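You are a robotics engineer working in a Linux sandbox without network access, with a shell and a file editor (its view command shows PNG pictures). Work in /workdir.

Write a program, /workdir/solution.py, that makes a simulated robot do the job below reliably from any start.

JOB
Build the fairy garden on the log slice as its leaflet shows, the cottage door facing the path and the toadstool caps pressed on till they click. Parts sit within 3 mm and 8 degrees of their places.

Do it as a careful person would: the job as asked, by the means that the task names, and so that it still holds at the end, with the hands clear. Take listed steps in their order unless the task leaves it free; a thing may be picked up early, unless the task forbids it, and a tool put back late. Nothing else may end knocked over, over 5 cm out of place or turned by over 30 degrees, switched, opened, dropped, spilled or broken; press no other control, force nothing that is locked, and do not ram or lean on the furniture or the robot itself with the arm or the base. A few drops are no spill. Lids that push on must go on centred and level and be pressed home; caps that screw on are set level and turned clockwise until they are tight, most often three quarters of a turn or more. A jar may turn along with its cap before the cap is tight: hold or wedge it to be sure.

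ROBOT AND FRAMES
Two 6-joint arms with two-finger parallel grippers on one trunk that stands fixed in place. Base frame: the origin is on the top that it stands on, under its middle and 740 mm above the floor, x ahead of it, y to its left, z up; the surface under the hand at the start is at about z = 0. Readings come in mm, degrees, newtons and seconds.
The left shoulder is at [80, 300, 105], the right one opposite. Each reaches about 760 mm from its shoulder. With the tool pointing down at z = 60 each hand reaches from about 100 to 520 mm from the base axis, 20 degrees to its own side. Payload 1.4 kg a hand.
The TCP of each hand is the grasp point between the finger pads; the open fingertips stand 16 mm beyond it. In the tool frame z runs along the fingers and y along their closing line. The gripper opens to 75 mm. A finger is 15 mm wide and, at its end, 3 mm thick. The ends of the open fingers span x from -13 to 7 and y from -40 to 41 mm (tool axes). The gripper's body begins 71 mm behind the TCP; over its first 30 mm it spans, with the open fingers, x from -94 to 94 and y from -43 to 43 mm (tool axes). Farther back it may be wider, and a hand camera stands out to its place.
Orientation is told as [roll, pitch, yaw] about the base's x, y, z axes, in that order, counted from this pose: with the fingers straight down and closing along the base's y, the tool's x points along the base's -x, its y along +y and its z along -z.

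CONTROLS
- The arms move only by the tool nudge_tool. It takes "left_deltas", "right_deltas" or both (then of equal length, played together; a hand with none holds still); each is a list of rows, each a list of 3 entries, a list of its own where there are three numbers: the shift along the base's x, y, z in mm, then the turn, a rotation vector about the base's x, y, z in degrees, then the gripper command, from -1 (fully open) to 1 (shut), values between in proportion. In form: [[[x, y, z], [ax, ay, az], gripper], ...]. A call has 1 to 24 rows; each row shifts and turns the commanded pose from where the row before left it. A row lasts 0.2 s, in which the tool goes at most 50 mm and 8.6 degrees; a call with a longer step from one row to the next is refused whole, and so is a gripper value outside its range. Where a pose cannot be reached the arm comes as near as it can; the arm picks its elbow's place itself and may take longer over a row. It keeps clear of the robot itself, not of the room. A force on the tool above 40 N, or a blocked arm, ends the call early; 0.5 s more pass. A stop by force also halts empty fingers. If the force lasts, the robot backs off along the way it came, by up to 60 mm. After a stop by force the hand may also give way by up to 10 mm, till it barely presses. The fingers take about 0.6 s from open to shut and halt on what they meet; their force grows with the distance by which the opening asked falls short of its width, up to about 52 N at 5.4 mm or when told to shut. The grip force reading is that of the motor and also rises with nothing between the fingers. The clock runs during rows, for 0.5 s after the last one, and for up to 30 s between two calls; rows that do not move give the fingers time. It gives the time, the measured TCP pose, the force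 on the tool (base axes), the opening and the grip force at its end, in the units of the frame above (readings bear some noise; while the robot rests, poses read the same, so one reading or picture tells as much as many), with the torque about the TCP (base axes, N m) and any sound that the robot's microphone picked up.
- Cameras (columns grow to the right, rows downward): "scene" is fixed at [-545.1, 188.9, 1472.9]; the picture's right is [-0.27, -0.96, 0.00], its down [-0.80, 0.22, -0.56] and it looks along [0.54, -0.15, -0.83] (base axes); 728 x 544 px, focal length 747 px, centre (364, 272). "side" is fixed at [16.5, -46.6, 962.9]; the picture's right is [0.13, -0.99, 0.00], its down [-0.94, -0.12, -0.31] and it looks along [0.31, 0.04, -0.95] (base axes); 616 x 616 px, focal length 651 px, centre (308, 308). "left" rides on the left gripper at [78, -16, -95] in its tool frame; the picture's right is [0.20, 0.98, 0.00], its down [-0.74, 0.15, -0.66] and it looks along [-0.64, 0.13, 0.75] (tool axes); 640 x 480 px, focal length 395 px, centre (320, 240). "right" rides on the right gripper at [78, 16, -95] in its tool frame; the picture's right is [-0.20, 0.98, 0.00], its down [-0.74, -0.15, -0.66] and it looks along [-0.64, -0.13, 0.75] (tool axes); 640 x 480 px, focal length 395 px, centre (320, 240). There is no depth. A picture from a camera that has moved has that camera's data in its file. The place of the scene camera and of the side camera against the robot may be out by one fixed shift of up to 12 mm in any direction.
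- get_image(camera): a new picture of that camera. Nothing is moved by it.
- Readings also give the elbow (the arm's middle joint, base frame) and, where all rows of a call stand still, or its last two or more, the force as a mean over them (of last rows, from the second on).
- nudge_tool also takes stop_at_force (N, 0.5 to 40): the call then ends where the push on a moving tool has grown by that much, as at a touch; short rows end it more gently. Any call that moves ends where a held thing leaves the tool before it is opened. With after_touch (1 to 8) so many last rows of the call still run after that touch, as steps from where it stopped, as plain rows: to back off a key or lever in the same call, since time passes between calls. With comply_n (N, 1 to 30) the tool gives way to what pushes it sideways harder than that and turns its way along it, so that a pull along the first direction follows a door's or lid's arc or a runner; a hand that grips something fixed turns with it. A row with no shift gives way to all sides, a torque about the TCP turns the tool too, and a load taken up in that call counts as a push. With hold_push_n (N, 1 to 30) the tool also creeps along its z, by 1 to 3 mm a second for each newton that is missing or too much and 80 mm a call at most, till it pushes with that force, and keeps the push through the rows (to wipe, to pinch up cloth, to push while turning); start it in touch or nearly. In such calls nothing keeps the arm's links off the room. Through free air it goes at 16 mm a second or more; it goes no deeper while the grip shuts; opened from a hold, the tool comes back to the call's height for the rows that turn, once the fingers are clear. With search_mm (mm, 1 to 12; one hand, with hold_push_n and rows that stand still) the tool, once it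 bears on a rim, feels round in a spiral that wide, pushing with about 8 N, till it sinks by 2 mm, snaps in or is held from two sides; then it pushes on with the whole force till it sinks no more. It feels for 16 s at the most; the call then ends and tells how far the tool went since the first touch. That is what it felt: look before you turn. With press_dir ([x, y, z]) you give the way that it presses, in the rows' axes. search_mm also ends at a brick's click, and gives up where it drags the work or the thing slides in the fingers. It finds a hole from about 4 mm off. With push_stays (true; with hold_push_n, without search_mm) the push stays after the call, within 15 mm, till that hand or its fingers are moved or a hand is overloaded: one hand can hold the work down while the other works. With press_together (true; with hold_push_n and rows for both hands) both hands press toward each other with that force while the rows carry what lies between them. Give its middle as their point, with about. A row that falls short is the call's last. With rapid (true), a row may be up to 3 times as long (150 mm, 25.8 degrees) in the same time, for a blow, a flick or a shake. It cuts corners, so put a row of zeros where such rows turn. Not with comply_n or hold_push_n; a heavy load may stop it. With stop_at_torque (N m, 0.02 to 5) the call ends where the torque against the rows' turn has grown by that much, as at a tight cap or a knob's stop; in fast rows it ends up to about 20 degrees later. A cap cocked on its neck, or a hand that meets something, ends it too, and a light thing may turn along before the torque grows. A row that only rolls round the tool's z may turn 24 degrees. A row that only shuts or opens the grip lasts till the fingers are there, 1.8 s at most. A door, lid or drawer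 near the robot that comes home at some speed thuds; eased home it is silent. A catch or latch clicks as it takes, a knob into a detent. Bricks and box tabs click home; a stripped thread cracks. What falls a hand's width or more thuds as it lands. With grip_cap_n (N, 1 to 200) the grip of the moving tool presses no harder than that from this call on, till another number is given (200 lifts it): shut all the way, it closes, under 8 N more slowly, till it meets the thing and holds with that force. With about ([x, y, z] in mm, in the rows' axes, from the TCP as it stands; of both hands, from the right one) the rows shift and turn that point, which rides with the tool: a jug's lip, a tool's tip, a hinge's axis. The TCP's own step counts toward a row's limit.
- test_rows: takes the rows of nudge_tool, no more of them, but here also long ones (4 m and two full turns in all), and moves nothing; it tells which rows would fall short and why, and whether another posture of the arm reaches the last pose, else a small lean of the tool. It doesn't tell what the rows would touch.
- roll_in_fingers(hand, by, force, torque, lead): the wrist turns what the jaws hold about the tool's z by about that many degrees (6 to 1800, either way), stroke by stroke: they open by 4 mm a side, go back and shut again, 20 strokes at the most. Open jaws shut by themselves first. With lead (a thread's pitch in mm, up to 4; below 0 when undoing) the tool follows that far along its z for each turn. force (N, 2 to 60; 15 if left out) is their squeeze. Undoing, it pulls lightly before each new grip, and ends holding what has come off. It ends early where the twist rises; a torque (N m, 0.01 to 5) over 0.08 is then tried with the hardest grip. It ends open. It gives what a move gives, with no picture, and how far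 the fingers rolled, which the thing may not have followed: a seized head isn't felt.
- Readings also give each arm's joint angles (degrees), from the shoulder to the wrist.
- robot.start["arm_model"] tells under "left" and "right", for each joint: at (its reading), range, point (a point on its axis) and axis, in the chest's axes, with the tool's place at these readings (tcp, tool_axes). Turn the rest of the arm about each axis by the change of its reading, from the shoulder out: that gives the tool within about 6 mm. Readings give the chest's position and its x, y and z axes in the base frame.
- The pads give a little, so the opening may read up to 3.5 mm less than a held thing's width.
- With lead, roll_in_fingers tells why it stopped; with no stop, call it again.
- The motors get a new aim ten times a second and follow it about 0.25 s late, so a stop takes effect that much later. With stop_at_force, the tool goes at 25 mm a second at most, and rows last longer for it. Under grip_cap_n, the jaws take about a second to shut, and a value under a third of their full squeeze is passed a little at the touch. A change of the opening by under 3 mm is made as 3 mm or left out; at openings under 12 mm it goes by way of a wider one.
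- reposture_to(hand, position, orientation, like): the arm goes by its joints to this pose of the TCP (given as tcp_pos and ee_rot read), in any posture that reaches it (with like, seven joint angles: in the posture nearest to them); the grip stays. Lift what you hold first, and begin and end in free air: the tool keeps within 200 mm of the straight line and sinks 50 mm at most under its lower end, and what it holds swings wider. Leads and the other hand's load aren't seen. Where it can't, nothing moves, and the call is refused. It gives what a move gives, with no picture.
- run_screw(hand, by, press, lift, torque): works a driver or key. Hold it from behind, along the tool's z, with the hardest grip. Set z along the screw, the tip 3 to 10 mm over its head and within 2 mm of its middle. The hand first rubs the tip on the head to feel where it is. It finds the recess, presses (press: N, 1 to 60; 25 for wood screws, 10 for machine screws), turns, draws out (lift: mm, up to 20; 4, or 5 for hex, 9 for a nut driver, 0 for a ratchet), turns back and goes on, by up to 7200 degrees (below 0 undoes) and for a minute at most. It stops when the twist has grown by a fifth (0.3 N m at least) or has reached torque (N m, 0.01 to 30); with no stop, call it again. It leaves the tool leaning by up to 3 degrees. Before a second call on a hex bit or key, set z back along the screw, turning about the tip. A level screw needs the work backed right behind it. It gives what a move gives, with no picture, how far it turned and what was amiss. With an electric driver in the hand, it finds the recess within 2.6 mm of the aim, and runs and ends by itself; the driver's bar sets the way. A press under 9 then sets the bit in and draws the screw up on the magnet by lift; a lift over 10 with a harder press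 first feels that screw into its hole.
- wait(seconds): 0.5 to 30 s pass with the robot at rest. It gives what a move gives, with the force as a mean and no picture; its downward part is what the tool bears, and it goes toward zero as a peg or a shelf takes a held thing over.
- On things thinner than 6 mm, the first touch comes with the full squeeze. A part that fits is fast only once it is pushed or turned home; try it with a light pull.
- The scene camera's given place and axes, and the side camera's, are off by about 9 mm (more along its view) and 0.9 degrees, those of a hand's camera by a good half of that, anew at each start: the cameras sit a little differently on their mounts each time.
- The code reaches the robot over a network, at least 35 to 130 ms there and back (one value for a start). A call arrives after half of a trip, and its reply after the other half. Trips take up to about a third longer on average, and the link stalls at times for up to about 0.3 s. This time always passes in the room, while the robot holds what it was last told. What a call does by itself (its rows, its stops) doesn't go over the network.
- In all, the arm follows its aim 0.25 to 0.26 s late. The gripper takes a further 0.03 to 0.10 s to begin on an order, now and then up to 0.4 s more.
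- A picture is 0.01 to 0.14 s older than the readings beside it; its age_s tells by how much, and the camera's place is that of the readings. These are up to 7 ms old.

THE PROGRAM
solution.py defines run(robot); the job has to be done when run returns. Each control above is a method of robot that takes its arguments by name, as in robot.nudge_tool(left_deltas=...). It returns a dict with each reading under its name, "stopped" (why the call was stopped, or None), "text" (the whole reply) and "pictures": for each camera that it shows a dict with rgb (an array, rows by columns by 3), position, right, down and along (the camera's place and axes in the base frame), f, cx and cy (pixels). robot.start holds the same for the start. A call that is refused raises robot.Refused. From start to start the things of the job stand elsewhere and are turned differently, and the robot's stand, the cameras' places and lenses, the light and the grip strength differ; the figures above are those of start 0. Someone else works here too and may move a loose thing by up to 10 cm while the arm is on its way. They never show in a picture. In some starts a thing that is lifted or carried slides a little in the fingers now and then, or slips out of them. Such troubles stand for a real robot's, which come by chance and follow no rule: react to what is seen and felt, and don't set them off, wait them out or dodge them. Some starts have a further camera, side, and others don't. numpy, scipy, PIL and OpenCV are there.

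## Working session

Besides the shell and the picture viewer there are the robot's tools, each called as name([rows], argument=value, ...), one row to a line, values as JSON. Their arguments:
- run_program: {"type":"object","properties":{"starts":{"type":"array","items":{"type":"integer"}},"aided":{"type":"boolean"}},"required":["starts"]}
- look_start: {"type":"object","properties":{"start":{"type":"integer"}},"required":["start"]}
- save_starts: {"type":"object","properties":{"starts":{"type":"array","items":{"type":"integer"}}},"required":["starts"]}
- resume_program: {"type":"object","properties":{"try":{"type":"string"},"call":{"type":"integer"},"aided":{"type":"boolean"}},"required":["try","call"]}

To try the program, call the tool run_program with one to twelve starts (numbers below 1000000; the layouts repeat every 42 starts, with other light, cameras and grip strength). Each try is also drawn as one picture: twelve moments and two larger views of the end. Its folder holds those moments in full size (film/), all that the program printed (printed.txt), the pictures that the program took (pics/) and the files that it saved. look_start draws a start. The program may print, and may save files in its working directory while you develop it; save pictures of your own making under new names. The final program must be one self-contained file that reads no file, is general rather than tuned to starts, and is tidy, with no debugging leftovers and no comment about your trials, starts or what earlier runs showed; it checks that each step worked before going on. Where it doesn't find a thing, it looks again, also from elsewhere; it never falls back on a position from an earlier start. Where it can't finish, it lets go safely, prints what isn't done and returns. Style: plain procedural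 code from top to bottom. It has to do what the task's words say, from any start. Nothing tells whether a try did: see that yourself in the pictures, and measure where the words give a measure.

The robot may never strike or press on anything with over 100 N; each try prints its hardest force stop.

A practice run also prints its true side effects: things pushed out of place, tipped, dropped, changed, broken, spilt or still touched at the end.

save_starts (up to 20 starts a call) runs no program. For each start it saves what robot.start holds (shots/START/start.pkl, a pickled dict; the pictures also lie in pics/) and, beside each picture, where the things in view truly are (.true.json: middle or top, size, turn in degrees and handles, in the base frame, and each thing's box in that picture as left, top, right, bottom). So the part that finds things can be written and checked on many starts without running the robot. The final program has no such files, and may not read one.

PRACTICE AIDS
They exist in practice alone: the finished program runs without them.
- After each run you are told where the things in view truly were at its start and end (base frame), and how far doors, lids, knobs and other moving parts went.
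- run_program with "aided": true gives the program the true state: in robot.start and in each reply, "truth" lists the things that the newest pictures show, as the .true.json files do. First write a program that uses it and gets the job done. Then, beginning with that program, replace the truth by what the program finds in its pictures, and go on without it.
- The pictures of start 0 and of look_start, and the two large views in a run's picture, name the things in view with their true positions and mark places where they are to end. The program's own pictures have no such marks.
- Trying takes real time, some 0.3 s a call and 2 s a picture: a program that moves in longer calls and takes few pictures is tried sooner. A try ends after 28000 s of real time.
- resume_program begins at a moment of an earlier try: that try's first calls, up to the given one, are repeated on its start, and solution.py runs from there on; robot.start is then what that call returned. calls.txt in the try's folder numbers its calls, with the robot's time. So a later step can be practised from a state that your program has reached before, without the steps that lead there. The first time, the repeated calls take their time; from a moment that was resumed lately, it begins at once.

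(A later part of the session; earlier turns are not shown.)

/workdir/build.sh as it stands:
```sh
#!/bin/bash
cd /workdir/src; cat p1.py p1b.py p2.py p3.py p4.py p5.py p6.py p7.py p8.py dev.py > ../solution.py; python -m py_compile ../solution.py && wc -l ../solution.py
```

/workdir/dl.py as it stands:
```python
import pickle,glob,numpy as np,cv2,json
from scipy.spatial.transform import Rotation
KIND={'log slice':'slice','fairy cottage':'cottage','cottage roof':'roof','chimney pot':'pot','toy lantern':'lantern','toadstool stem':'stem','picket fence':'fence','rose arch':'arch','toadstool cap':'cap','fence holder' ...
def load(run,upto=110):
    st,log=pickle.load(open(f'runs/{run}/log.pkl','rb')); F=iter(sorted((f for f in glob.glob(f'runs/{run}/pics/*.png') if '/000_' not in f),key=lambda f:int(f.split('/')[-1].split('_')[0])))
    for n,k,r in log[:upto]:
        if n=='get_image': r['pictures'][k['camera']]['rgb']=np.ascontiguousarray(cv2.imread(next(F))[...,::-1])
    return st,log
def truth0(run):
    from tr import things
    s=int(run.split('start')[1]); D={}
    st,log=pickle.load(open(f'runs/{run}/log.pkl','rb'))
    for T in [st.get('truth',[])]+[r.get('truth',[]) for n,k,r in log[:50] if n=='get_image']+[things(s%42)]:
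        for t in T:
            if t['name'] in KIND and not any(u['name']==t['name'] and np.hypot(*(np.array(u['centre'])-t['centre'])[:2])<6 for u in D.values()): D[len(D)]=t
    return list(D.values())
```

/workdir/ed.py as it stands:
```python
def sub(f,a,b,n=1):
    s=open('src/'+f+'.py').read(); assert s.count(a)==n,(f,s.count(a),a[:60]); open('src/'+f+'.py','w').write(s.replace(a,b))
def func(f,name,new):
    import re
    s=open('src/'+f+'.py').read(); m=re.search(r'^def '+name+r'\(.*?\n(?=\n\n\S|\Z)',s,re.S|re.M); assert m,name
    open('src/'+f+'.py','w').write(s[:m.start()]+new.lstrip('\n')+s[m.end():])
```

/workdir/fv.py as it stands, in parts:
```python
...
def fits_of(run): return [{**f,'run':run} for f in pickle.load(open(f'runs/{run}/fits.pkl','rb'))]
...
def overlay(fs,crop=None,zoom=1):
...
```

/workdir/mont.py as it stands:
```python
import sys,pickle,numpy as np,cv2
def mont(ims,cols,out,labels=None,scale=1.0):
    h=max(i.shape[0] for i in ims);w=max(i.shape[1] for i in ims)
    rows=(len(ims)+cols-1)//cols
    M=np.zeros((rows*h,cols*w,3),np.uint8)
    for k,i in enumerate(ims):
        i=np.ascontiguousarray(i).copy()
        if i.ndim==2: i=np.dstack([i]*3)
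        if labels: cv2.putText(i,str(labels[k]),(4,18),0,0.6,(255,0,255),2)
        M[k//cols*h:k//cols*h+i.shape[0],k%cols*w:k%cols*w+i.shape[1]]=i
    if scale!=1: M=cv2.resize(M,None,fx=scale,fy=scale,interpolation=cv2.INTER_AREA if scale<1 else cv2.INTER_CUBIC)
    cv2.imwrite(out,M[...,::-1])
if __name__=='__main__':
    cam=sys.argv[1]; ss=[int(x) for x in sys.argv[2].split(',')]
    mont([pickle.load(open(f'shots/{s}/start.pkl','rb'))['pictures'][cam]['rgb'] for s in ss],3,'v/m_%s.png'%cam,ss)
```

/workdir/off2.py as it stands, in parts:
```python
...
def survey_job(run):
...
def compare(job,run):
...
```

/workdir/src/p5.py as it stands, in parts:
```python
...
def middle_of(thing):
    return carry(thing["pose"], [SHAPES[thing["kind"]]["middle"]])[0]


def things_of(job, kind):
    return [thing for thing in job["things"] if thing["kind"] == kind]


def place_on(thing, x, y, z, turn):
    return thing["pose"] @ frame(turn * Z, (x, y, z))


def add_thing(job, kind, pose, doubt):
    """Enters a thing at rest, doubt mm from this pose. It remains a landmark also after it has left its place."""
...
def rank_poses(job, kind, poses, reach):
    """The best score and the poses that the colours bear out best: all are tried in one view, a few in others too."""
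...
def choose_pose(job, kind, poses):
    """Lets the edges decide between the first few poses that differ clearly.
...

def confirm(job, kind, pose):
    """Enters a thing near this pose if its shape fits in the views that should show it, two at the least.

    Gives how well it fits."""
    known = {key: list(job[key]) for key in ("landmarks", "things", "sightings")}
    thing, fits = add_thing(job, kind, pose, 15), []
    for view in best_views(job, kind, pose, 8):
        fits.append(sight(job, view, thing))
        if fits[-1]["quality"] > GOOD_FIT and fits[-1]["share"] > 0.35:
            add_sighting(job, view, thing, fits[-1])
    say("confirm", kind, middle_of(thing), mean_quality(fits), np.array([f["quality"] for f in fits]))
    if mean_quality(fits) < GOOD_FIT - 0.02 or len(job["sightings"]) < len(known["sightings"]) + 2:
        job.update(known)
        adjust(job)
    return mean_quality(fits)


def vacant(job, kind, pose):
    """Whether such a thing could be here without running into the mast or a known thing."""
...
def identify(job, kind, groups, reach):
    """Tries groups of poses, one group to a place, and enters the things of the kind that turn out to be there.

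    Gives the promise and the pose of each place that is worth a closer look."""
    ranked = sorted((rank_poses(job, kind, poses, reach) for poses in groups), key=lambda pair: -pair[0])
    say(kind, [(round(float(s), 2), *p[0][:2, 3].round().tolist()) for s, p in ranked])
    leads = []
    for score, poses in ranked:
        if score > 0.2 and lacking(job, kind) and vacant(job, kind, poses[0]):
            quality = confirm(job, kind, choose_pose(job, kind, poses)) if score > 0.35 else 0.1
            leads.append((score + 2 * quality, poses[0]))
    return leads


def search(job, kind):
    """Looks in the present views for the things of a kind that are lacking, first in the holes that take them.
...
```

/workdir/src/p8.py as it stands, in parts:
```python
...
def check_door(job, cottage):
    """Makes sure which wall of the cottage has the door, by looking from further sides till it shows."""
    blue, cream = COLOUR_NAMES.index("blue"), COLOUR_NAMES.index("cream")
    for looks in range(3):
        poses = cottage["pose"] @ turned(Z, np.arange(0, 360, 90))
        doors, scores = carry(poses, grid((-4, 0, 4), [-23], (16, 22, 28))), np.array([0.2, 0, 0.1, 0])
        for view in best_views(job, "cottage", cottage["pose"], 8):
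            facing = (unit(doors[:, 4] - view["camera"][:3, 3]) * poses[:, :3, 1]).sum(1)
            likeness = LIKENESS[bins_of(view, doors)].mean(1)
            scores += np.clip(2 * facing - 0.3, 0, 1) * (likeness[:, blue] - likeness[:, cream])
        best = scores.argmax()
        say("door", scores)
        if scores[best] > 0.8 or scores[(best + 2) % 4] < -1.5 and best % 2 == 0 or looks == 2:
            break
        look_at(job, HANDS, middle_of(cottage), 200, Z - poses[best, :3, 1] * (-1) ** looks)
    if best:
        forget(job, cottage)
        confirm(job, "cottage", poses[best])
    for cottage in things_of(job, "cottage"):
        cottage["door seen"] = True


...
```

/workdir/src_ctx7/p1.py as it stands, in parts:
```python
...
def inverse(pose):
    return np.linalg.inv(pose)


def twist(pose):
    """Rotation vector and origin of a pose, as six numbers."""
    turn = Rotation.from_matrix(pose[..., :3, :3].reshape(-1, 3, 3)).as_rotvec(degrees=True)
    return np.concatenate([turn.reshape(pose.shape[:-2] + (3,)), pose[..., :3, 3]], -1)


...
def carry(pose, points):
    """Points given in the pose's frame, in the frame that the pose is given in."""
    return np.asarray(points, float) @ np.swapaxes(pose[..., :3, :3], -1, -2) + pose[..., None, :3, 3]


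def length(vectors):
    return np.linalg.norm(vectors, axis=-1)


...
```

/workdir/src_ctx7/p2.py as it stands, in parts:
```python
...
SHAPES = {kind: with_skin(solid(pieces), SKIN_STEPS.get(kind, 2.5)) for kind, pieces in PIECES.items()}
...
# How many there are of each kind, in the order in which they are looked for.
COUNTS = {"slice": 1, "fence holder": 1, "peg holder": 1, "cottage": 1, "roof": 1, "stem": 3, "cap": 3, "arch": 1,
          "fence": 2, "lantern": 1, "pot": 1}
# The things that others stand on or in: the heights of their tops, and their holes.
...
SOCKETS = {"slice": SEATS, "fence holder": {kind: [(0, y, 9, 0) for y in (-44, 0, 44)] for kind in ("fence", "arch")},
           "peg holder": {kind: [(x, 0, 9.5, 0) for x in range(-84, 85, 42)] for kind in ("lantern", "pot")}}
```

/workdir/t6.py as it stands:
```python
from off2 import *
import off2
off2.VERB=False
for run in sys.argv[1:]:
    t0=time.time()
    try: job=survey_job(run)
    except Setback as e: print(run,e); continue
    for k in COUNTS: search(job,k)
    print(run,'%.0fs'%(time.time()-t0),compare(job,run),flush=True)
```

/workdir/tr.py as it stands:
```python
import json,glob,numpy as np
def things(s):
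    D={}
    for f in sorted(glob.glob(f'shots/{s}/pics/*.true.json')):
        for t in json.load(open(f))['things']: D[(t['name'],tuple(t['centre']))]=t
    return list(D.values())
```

```bash
cd /workdir && grep -h "found" runs/018_start21/say.txt | head -1 | cut -c1-250; mkdir -p old && cp -r src_ctx7 old/src && cp off2.py dl.py mont.py t6.py tr.py old/ && ln -sfn ../runs old/runs && ln -sfn ../shots old/shots; cd old; (python3 t6.py 018_start21 018_start22 > ../v/before1.txt & python3 t6.py 017_start{4,7} > ../v/before2.txt; wait; cat ../v/before1.txt ../v/before2.txt); cd ..; cat > t7.py <<'E'
from off2 import *
import off2
run=sys.argv[1]; kinds=sys.argv[2].split(',')
off2.VERB=False
job=survey_job(run)
for k in COUNTS:
    off2.VERB=k in kinds
    search(job,k)
    if k==kinds[-1]: break
E
python3 t7.py 017_start0 "fence holder,fence" & python3 t7.py 018_start22 stem > v/x.txt; wait; cat v/x.txt
```

```text
78 119s found [('slice', [358.0, 233.0, 26.0]), ('fence holder', [359.0, 8.0, 10.0]), ('peg holder', [235.0, 494.0, 10.0]), ('cottage', [170.0, 289.0, 30.0]), ('roof', [79.0, 122.0, 19.0]), ('stem', [388.0, 563.0, 24.0]), ('stem', [250.0, 685.0, 24.0
018_start21 20s ['gauge 2.6 0.14 err 0.5/0.9', 'FALSE fence holder [359.   8.  10.]', 'OFF cottage d0.8 tilt 0/0 dyaw -179 z 30']
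018_start22 25s ['gauge 10.3 0.37 err 0.5/1.2', 'MISS toadstool stem [201.0, 64.0, 8.0]']
017_start4 24s ['gauge 11.9 1.79 err 0.9/1.4', 'MISS toadstool stem [166.0, 374.0, 8.0]']
017_start7 25s ['gauge 3.7 -1.15 err 0.9/1.4', 'MISS toadstool stem [382.0, 160.0, 24.0]', 'OFF cottage d1.2 tilt 0/0 dyaw -179 z 30']
fence holder []
fence holder [(0.66, 570.0, -216.0), (0.5, 911.0, -455.0), (0.45, 660.0, -718.0), (0.43, 126.0, 15.0), (0.29, 670.0, 370.0), (0.29, 515.0, 147.0)]
choose [0.53, 0.16] [[0.0, 0.0, 138.0], [0.0, 0.0, 84.0]]
confirm fence holder [565.19, -213.88, 10.0] 0.5 [0.51, 0.42, 0.56, 0.63, 0.53, 0.33, 0.58, 0.54]
fence [(0.85, 567.0, -217.0), (0.83, 538.0, -252.0), (0.05, 594.0, -184.0), (-0.0, 338.0, -178.0), (-0.0, 264.0, -67.0)]
confirm fence [536.99, -253.2, 32.25] 0.44 [0.5, 0.52, 0.53, 0.25, 0.34, 0.41, 0.61, 0.41]
fence [(0.56, 3.0, -313.0), (0.53, 606.0, -202.0), (0.52, 564.0, -242.0), (0.49, 18.0, -6.0), (0.47, -7.0, -299.0), (0.38, -89.0, 564.0)]
choose [0.08, 0.06, 0.08, 0.11] [[88.0, -24.0, -24.0], [30.0, 110.0, 110.0], [69.0, 69.0, 69.0], [62.0, -80.0, -80.0]]
confirm fence [0.79, -346.41, 3.4] 0.11 [0.14]
choose [0.13, 0.14, 0.1, 0.11] [[85.0, -35.0, -35.0], [42.0, 101.0, 101.0], [90.0, 0.0, 0.0], [0.0, -127.0, -127.0]]
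confirm fence [580.8, -224.0, 23.4] 0.12 [0.0, 0.11, 0.16, 0.03, 0.06, 0.15, 0.24, 0.03]
choose [0.15, 0.14, 0.11, 0.11] [[42.0, 101.0, 101.0], [85.0, -35.0, -35.0], [0.0, -127.0, -127.0], [90.0, 0.0, 0.0]]
confirm fence [580.33, -225.74, 23.4] 0.12 [0.0, 0.13, 0.1, 0.06, 0.04, 0.12, 0.22, 0.18]
choose [0.06, 0.04, 0.04, 0.04] [[81.0, -47.0, -47.0], [52.0, 91.0, 91.0], [89.0, -12.0, -12.0], [16.0, 119.0, 119.0]]
confirm fence [-27.37, -310.89, 3.4] 0.05 [0.07]
choose [0.05, 0.04, 0.03, 0.03] [[42.0, 101.0, 101.0], [85.0, -35.0, -35.0], [42.0, -101.0, -101.0], [85.0, 35.0, 35.0]]
confirm fence [-72.93, 580.46, 3.4] 0.09 [0.05, 0.13]
stem [(0.01, 409.0, -128.0), (-0.0, 358.0, -110.0), (-0.0, 392.0, -271.0)]
stem [(0.74, -75.0, 413.0), (0.67, 283.0, 146.0), (0.63, 281.0, -16.0), (0.57, 24.0, 32.0), (0.51, 342.0, -371.0), (0.5, 338.0, -409.0), (0.48, 381.0, -412.0), (0.47, 386.0, -377.0)]
choose [0.43, 0.45, 0.07, 0.15] [[93.0, 0.0, 0.0], [0.0, -131.0, -124.0], [43.0, -104.0, -99.0], [0.0, 0.0, 0.0]]
confirm stem [-76.69, 387.3, 8.0] 0.44 [0.58]
choose [0.51, 0.18, 0.13, 0.1, 0.08] [[0.0, 0.0, 0.0], [71.0, 71.0, 68.0], [71.0, -71.0, -68.0], [88.0, 36.0, 34.0], [43.0, -104.0, -99.0]]
confirm stem [283.42, 146.63, 23.5] 0.51 [0.5, 0.48, 0.43, 0.56, 0.6, 0.51, 0.56, 0.54]
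choose [0.5, 0.22, 0.19, 0.14, 0.08] [[0.0, 0.0, 0.0], [54.0, 93.0, 89.0], [78.0, -60.0, -57.0], [78.0, 60.0, 57.0], [91.0, -24.0, -23.0]]
confirm stem [280.53, -17.55, 23.5] 0.48 [0.47, 0.45, 0.51, 0.5, 0.51, 0.49, 0.53, 0.5]
choose [0.2, 0.15, 0.14, 0.11, 0.08] [[0.0, 0.0, 0.0], [0.0, -131.0, -124.0], [92.0, -12.0, -12.0], [91.0, 24.0, 23.0], [84.0, -48.0, -46.0]]
confirm stem [341.75, -371.47, 43.5] 0.17 [0.12, 0.18, 0.11, 0.22, 0.2, 0.17, 0.18, 0.22]
choose [0.23, 0.15, 0.14, 0.11, 0.08] [[0.0, 0.0, 0.0], [93.0, 0.0, 0.0], [0.0, -131.0, -124.0], [43.0, 104.0, 99.0], [84.0, -48.0, -46.0]]
confirm stem [337.83, -408.91, 43.5] 0.19 [0.17, 0.18, 0.19, 0.19, 0.22, 0.15, 0.23, 0.23]
choose [0.22, 0.15, 0.14, 0.12, 0.11] [[0.0, 0.0, 0.0], [93.0, 0.0, 0.0], [0.0, -131.0, -124.0], [43.0, 104.0, 99.0], [88.0, -36.0, -34.0]]
confirm stem [381.09, -412.42, 43.5] 0.19 [0.16, 0.15, 0.2, 0.21, 0.23, 0.18, 0.21, 0.21]
choose [0.2, 0.15, 0.11, 0.12, 0.1] [[0.0, 0.0, 0.0], [0.0, -131.0, -124.0], [91.0, -24.0, -23.0], [91.0, 24.0, 23.0], [43.0, 104.0, 99.0]]
confirm stem [386.02, -377.26, 43.5] 0.17 [0.12, 0.18, 0.19, 0.21, 0.16, 0.17, 0.18, 0.22]
```

```bash
cd /workdir && cat >> t7.py <<'E'
print([(t['kind'],middle_of(t).round().tolist()) for t in job['things']])
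E
python3 t7.py 017_start0 "stem,arch" | cut -c1-400
```

```text
stem [(0.01, 438.0, -120.0), (0.0, 362.0, 7.0), (-0.0, 309.0, -15.0)]
stem [(0.69, 39.0, -1.0), (0.65, 157.0, 206.0), (0.62, -21.0, -96.0), (0.58, 187.0, 40.0), (0.53, 612.0, -231.0), (0.51, 548.0, -266.0), (0.51, 548.0, -205.0), (0.43, -28.0, -299.0)]
choose [0.51, 0.11, 0.13, 0.09, 0.08] [[0.0, 0.0, 0.0], [43.0, 104.0, 99.0], [84.0, -48.0, -46.0], [92.0, -12.0, -12.0], [0.0, -131.0, -124.0]]
confirm stem [155.7, 207.2, 23.5] 0.47 [0.43, 0.44, 0.58, 0.51, 0.51, 0.44]
choose [0.48, 0.14, 0.14, 0.12, 0.1] [[0.0, 0.0, 0.0], [92.0, -12.0, -12.0], [30.0, 114.0, 108.0], [30.0, -114.0, -108.0], [63.0, -83.0, -78.0]]
confirm stem [-21.53, -95.68, 23.5] 0.43 [0.44, 0.38, 0.55]
choose [0.51, 0.12, 0.13, 0.08] [[0.0, 0.0, 0.0], [43.0, 104.0, 99.0], [88.0, -36.0, -34.0], [93.0, 0.0, 0.0]]
confirm stem [188.37, 38.85, 23.5] 0.48 [0.47, 0.47, 0.46, 0.5, 0.48, 0.42, 0.46, 0.65]
arch [(0.62, 598.0, -186.0), (0.01, 566.0, -221.0), (-0.01, 537.0, -254.0), (-0.01, 278.0, -139.0)]
confirm arch [593.37, -185.12, 49.5] 0.4 [0.43, 0.33, 0.42, 0.47, 0.42, 0.27, 0.43, 0.56]
[('slice', [351.0, -90.0, 26.0]), ('fence holder', [565.0, -219.0, 10.0]), ('peg holder', [85.0, 30.0, 10.0]), ('cottage', [463.0, -300.0, 30.0]), ('roof', [594.0, -361.0, 19.0]), ('stem', [156.0, 206.0, 24.0]), ('stem', [-22.0, -97.0, 24.0]), ('stem', [188.0, 37.0, 24.0]), ('cap', [258.0, 177.0, 10.0]), ('cap', [124.0, 114.0, 10.0]), ('cap', [107.0, -182.0, 10.0]), ('arch', [593.0, -185.0, 50.0])
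```

```bash
cd /workdir && cat > t5.py <<'E'
from off2 import *
import off2
off2.VERB=False
job=survey_job('017_start0')
for k in ('slice','fence holder','peg holder','arch'): search(job,k)
h=things_of(job,'fence holder')[0]; print(twist(h['pose']))
for s in SOCKETS['fence holder']['fence']:
    sc,p=rank_poses(job,'fence',[place_on(h,*s)],5); p=p[0]
    middle=middle_of({'kind':'fence','pose':p}); inner = (middle + carry(p, SHAPES['fence']["skin"][::10])) / 2
    print(sc,twist(p),vacant(job,'fence',p),inner[:,2].min())
    for thing in job['things']:
        faces = SHAPES[thing["kind"]]["faces"]
        heights = faces[..., :3] @ carry(inverse(thing["pose"]), inner).T + faces[..., 3:]
        print('   ',thing['kind'],(heights < 0).all(1).any(0).mean(),length(middle - middle_of(thing)))
E
python3 t5.py
```

```text
[   0.      0.    140.79  564.62 -215.36    0.  ]
0.028496132201536514 [   0.      0.    140.79  592.47 -180.15    9.  ] True 24.39730445612807
    slice 0.0 259.08623407695273
    fence holder 0.0 50.103064008463036
    peg holder 0.0 550.0922996074133
    arch 0.0 17.312852864580105
0.8478974765062802 [   0.      0.    140.79  564.83 -213.19    9.  ] True 24.39730445612807
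    slice 0.0 248.38729918255666
    fence holder 0.0 22.356413590469685
    peg holder 0.0 538.8135723160483
    arch 0.0 45.60866538484196
0.8373974755964453 [   0.      0.    140.79  537.08 -247.22    9.  ] True 24.39730445612807
    slice 0.0 245.45350895326123
    fence holder 0.0 47.629272816971586
    peg holder 0.0 531.216393602726
    arch 0.0 87.82402547713274
```

```bash
cd /workdir && python3 - <<'E'
from ed import *
sub('p5','''def confirm(job, kind, pose):
    """Enters a thing near this pose if its shape fits in the views that should show it, two at the least.

    Gives how well it fits."""''','''def confirm(job, kind, pose, doubt):
    """Enters a thing about doubt mm from this pose if its shape fits in the views that show it, two at the least.

    Gives how well it fits."""''')
sub('p5','add_thing(job, kind, pose, 15), []','add_thing(job, kind, pose, doubt), []')
sub('p5','confirm(job, kind, choose_pose(job, kind, poses)) if','confirm(job, kind, choose_pose(job, kind, poses), min(reach, 15)) if')
sub('p8','confirm(job, "cottage", poses[best])','confirm(job, "cottage", poses[best], 5)')
sub('p2','''COUNTS = {"slice": 1, "fence holder": 1, "peg holder": 1, "cottage": 1, "roof": 1, "stem": 3, "cap": 3, "arch": 1,
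          "fence": 2, "lantern": 1, "pot": 1}''','''COUNTS = {"slice": 1, "fence holder": 1, "peg holder": 1, "cottage": 1, "roof": 1, "fence": 2, "arch": 1, "stem": 3,
          "cap": 3, "lantern": 1, "pot": 1}''')
E
cat > t6.py <<'E'
from off2 import *
import off2
off2.VERB=False
plain=off2.confirm; Q=[]
def conf(job,kind,pose,doubt):
    n=len(job['things']); q=plain(job,kind,pose,doubt); Q.append((kind,q,len(job['things'])>n)); return q
off2.confirm=conf
for run in sys.argv[1:]:
    t0=time.time(); Q.clear()
    try: job=survey_job(run)
    except Setback as e: print(run,e); continue
    for k in COUNTS: search(job,k)
    print(run,'%.0fs'%(time.time()-t0),compare(job,run)[1:],'low %s %.2f'%min(((k,q) for k,q,ok in Q if ok),key=lambda x:x[1]),'rej %s %.2f'%max([('-',0)]+[(k,q) for k,q,ok in Q if not ok],key=lambda x:x[1]),flush=True)
E
(python3 t6.py 018_start{41,27,16,34,1,18,21,22,30,13,17,24} > v/before1.txt & python3 t6.py 017_start{0,2,3,4,7,8,10,11,12,15,19} 015_start9 > v/before2.txt; wait; cat v/before1.txt v/before2.txt)
```

```text
018_start41 25s ['MISS toadstool stem [-65.0, -55.0, 24.0]'] low arch 0.31 rej stem 0.38
018_start27 29s [] low arch 0.36 rej - 0.00
018_start16 35s [] low arch 0.42 rej - 0.00
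018_start34 33s [] low arch 0.37 rej - 0.00
018_start1 28s [] low arch 0.43 rej - 0.00
018_start18 30s [] low arch 0.42 rej - 0.00
018_start21 31s ['FALSE fence holder [360.   8.  10.]', 'OFF cottage d0.8 tilt 0/0 dyaw -179 z 30'] low arch 0.36 rej - 0.00
018_start22 34s [] low arch 0.36 rej stem 0.41
018_start30 28s ['OFF cottage d1.0 tilt 0/0 dyaw 179 z 30'] low cap 0.35 rej - 0.00
018_start13 34s [] low arch 0.37 rej - 0.00
018_start17 31s [] low arch 0.36 rej - 0.00
018_start24 33s [] low arch 0.39 rej - 0.00
017_start0 29s [] low arch 0.41 rej - 0.00
017_start2 31s [] low arch 0.34 rej - 0.00
017_start3 34s [] low arch 0.39 rej - 0.00
017_start4 35s ['MISS toadstool stem [166.0, 374.0, 8.0]'] low arch 0.32 rej stem 0.15
017_start7 34s ['MISS toadstool stem [382.0, 160.0, 24.0]', 'OFF cottage d1.1 tilt 0/0 dyaw -179 z 30'] low cap 0.40 rej - 0.00
017_start8 35s [] low arch 0.39 rej - 0.00
017_start10 36s ['OFF cottage d0.2 tilt 0/0 dyaw -179 z 30'] low arch 0.33 rej - 0.00
017_start11 34s ['OFF cottage d0.8 tilt 0/0 dyaw -179 z 30'] low arch 0.39 rej cap 0.23
017_start12 32s ['OFF cottage d1.5 tilt 0/0 dyaw -179 z 30'] low arch 0.29 rej stem 0.19
017_start15 35s [] low arch 0.40 rej - 0.00
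017_start19 33s [] low arch 0.39 rej - 0.00
015_start9 32s [] low arch 0.31 rej - 0.00
```

```bash
cd /workdir && cut -c1-220 runs/018_start22/say.txt | awk '$1<400' | grep -E "SETBACK|plan|confirm stem|observe stem|stock stem" | grep -v -E "confirm stem .* 0\.[01][0-9]* \[" | head -30; python3 - <<'E'
from fv import *
F=fits_of('018_start22')
P=[f for f in F if f['kind']=='stem' and f['i']<130 and 'confirm' in f['caller'] and f['fit']['quality']>.25 and (f['camera']@f['fit']['pose'])[0,3]<0]
print(len(P))
mont([overlay([f]) for f in P[:2]],2,'v/a.png',[f['call'] for f in P[:2]],1)
E
```

```text
81 120s confirm stem [-76.97, 388.85, 8.0] 0.42 [0.55]
81 120s confirm stem [283.49, 146.55, 23.5] 0.51 [0.5, 0.48, 0.42, 0.56, 0.6, 0.51, 0.57, 0.53]
81 120s confirm stem [280.54, -17.59, 23.5] 0.48 [0.47, 0.46, 0.51, 0.5, 0.5, 0.49, 0.53]
81 120s confirm stem [-77.98, 391.58, 8.0] 0.43 [0.56]
81 120s confirm stem [-78.15, 387.98, 8.0] 0.39 [0.52]
85 156s confirm stem [-77.8, 401.99, 8.0] 0.21 [0.28]
85 156s confirm stem [192.49, 61.65, 8.0] 0.54 [0.62, 0.6, 0.49, 0.5, 0.52, 0.56, 0.69, 0.45]
85 156s plan [197.48, -408.76, 30.05] right 0.42 50 15.0 [0.0, 0.0, 0.0] True
125 207s plan [265.28, -568.68, 19.2] right 0.88 54.6 15.0 [0.0, 0.0, 0.0] True
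167 260s plan [343.34, 249.92, 17.05] right 2.84 16.5 42.0 [0.0, 0.0, 0.0] True
205 306s plan [281.07, -16.63, 23.5] right 0.71 16 -0.0 [0.0, 0.0, 0.0] True
212 319s observe stem 0.54 0.7 1.0 179 [0.2, 0.19, 1.24, -0.26, 0.11, 2.31]
216 324s observe stem 0.51 0.6 1.0 210 [0.1, 0.2, 0.64, 0.22, -0.31, 1.62]
239 349s observe stem 0.41 0.49 1.0 171 [0.21, 0.05, 0.47, 0.27, -0.74, 0.51]
239 349s plan [283.36, 147.87, 23.5] right 0.46 16 18.0 [0.0, 0.0, 0.0] True
246 358s observe stem 0.6 0.71 1.0 207 [0.3, -0.23, -0.12, -1.88, 0.7, 0.77]
249 361s observe stem 0.55 0.6 1.0 230 [-0.03, -0.21, 1.31, -0.88, 0.66, 0.23]
273 388s observe stem 0.55 0.58 0.96 191 [-0.08, -0.13, 1.2, -0.76, -0.18, 1.0]
273 388s plan [192.37, 62.34, 8.0] right 5.9 15 -33.0 [0.0, 0.0, 0.0] True
280 399s observe stem 0.72 0.89 1.0 166 [-0.0, 0.03, 0.04, -1.6, -0.43, 2.01]
283 402s observe stem 0.75 0.87 1.0 199 [0.02, 0.03, 0.05, -1.37, 0.26, 1.26]
320 445s observe stem 0.14 0.29 0.81 194 [-0.21, -0.02, 0.27, 2.78, 2.38, 7.91]
320 445s SETBACK the stem isn't where it was
336 473s stock stem 0.41 [(0.51, 0.56)]
336 473s stock stem 0.48 [(0.5, 1.0), (0.52, 1.0), (0.48, 1.0)]
336 473s plan [425.31, -2.98, 9.5] right 0.79 32 21.0 [0.0, 0.0, 0.0] True
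372 521s plan [408.0, 120.32, 9.5] left 0.99 32 24.0 [0.0, 0.0, 0.0] True
4
```

View /workdir/v/a.png

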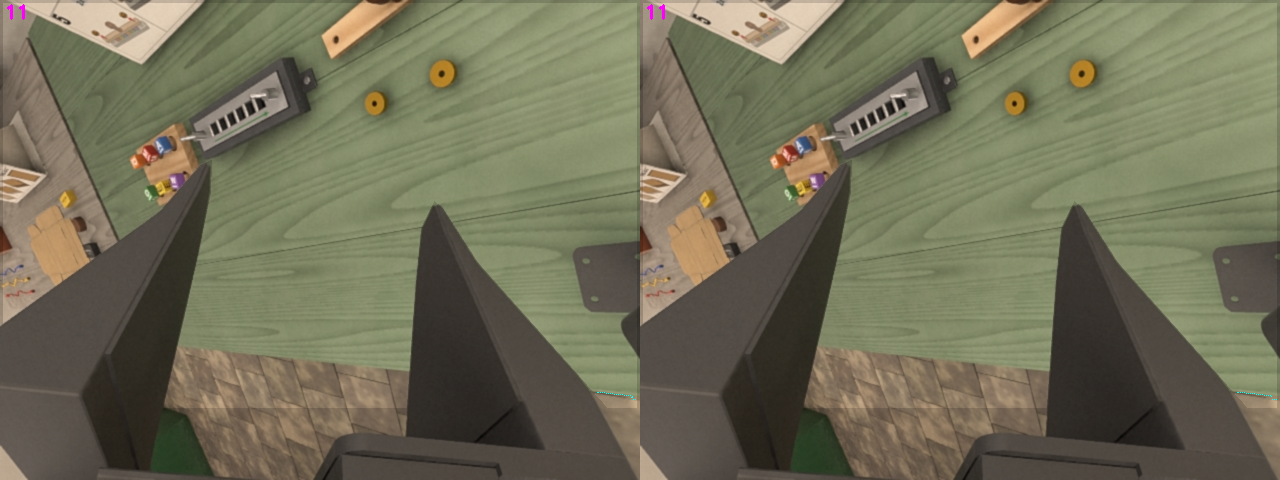

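```bash
cd /workdir && ./build.sh && python3 -c "import ast;ast.parse(open('solution.py').read())"
```

```text
1893 ../solution.py
```

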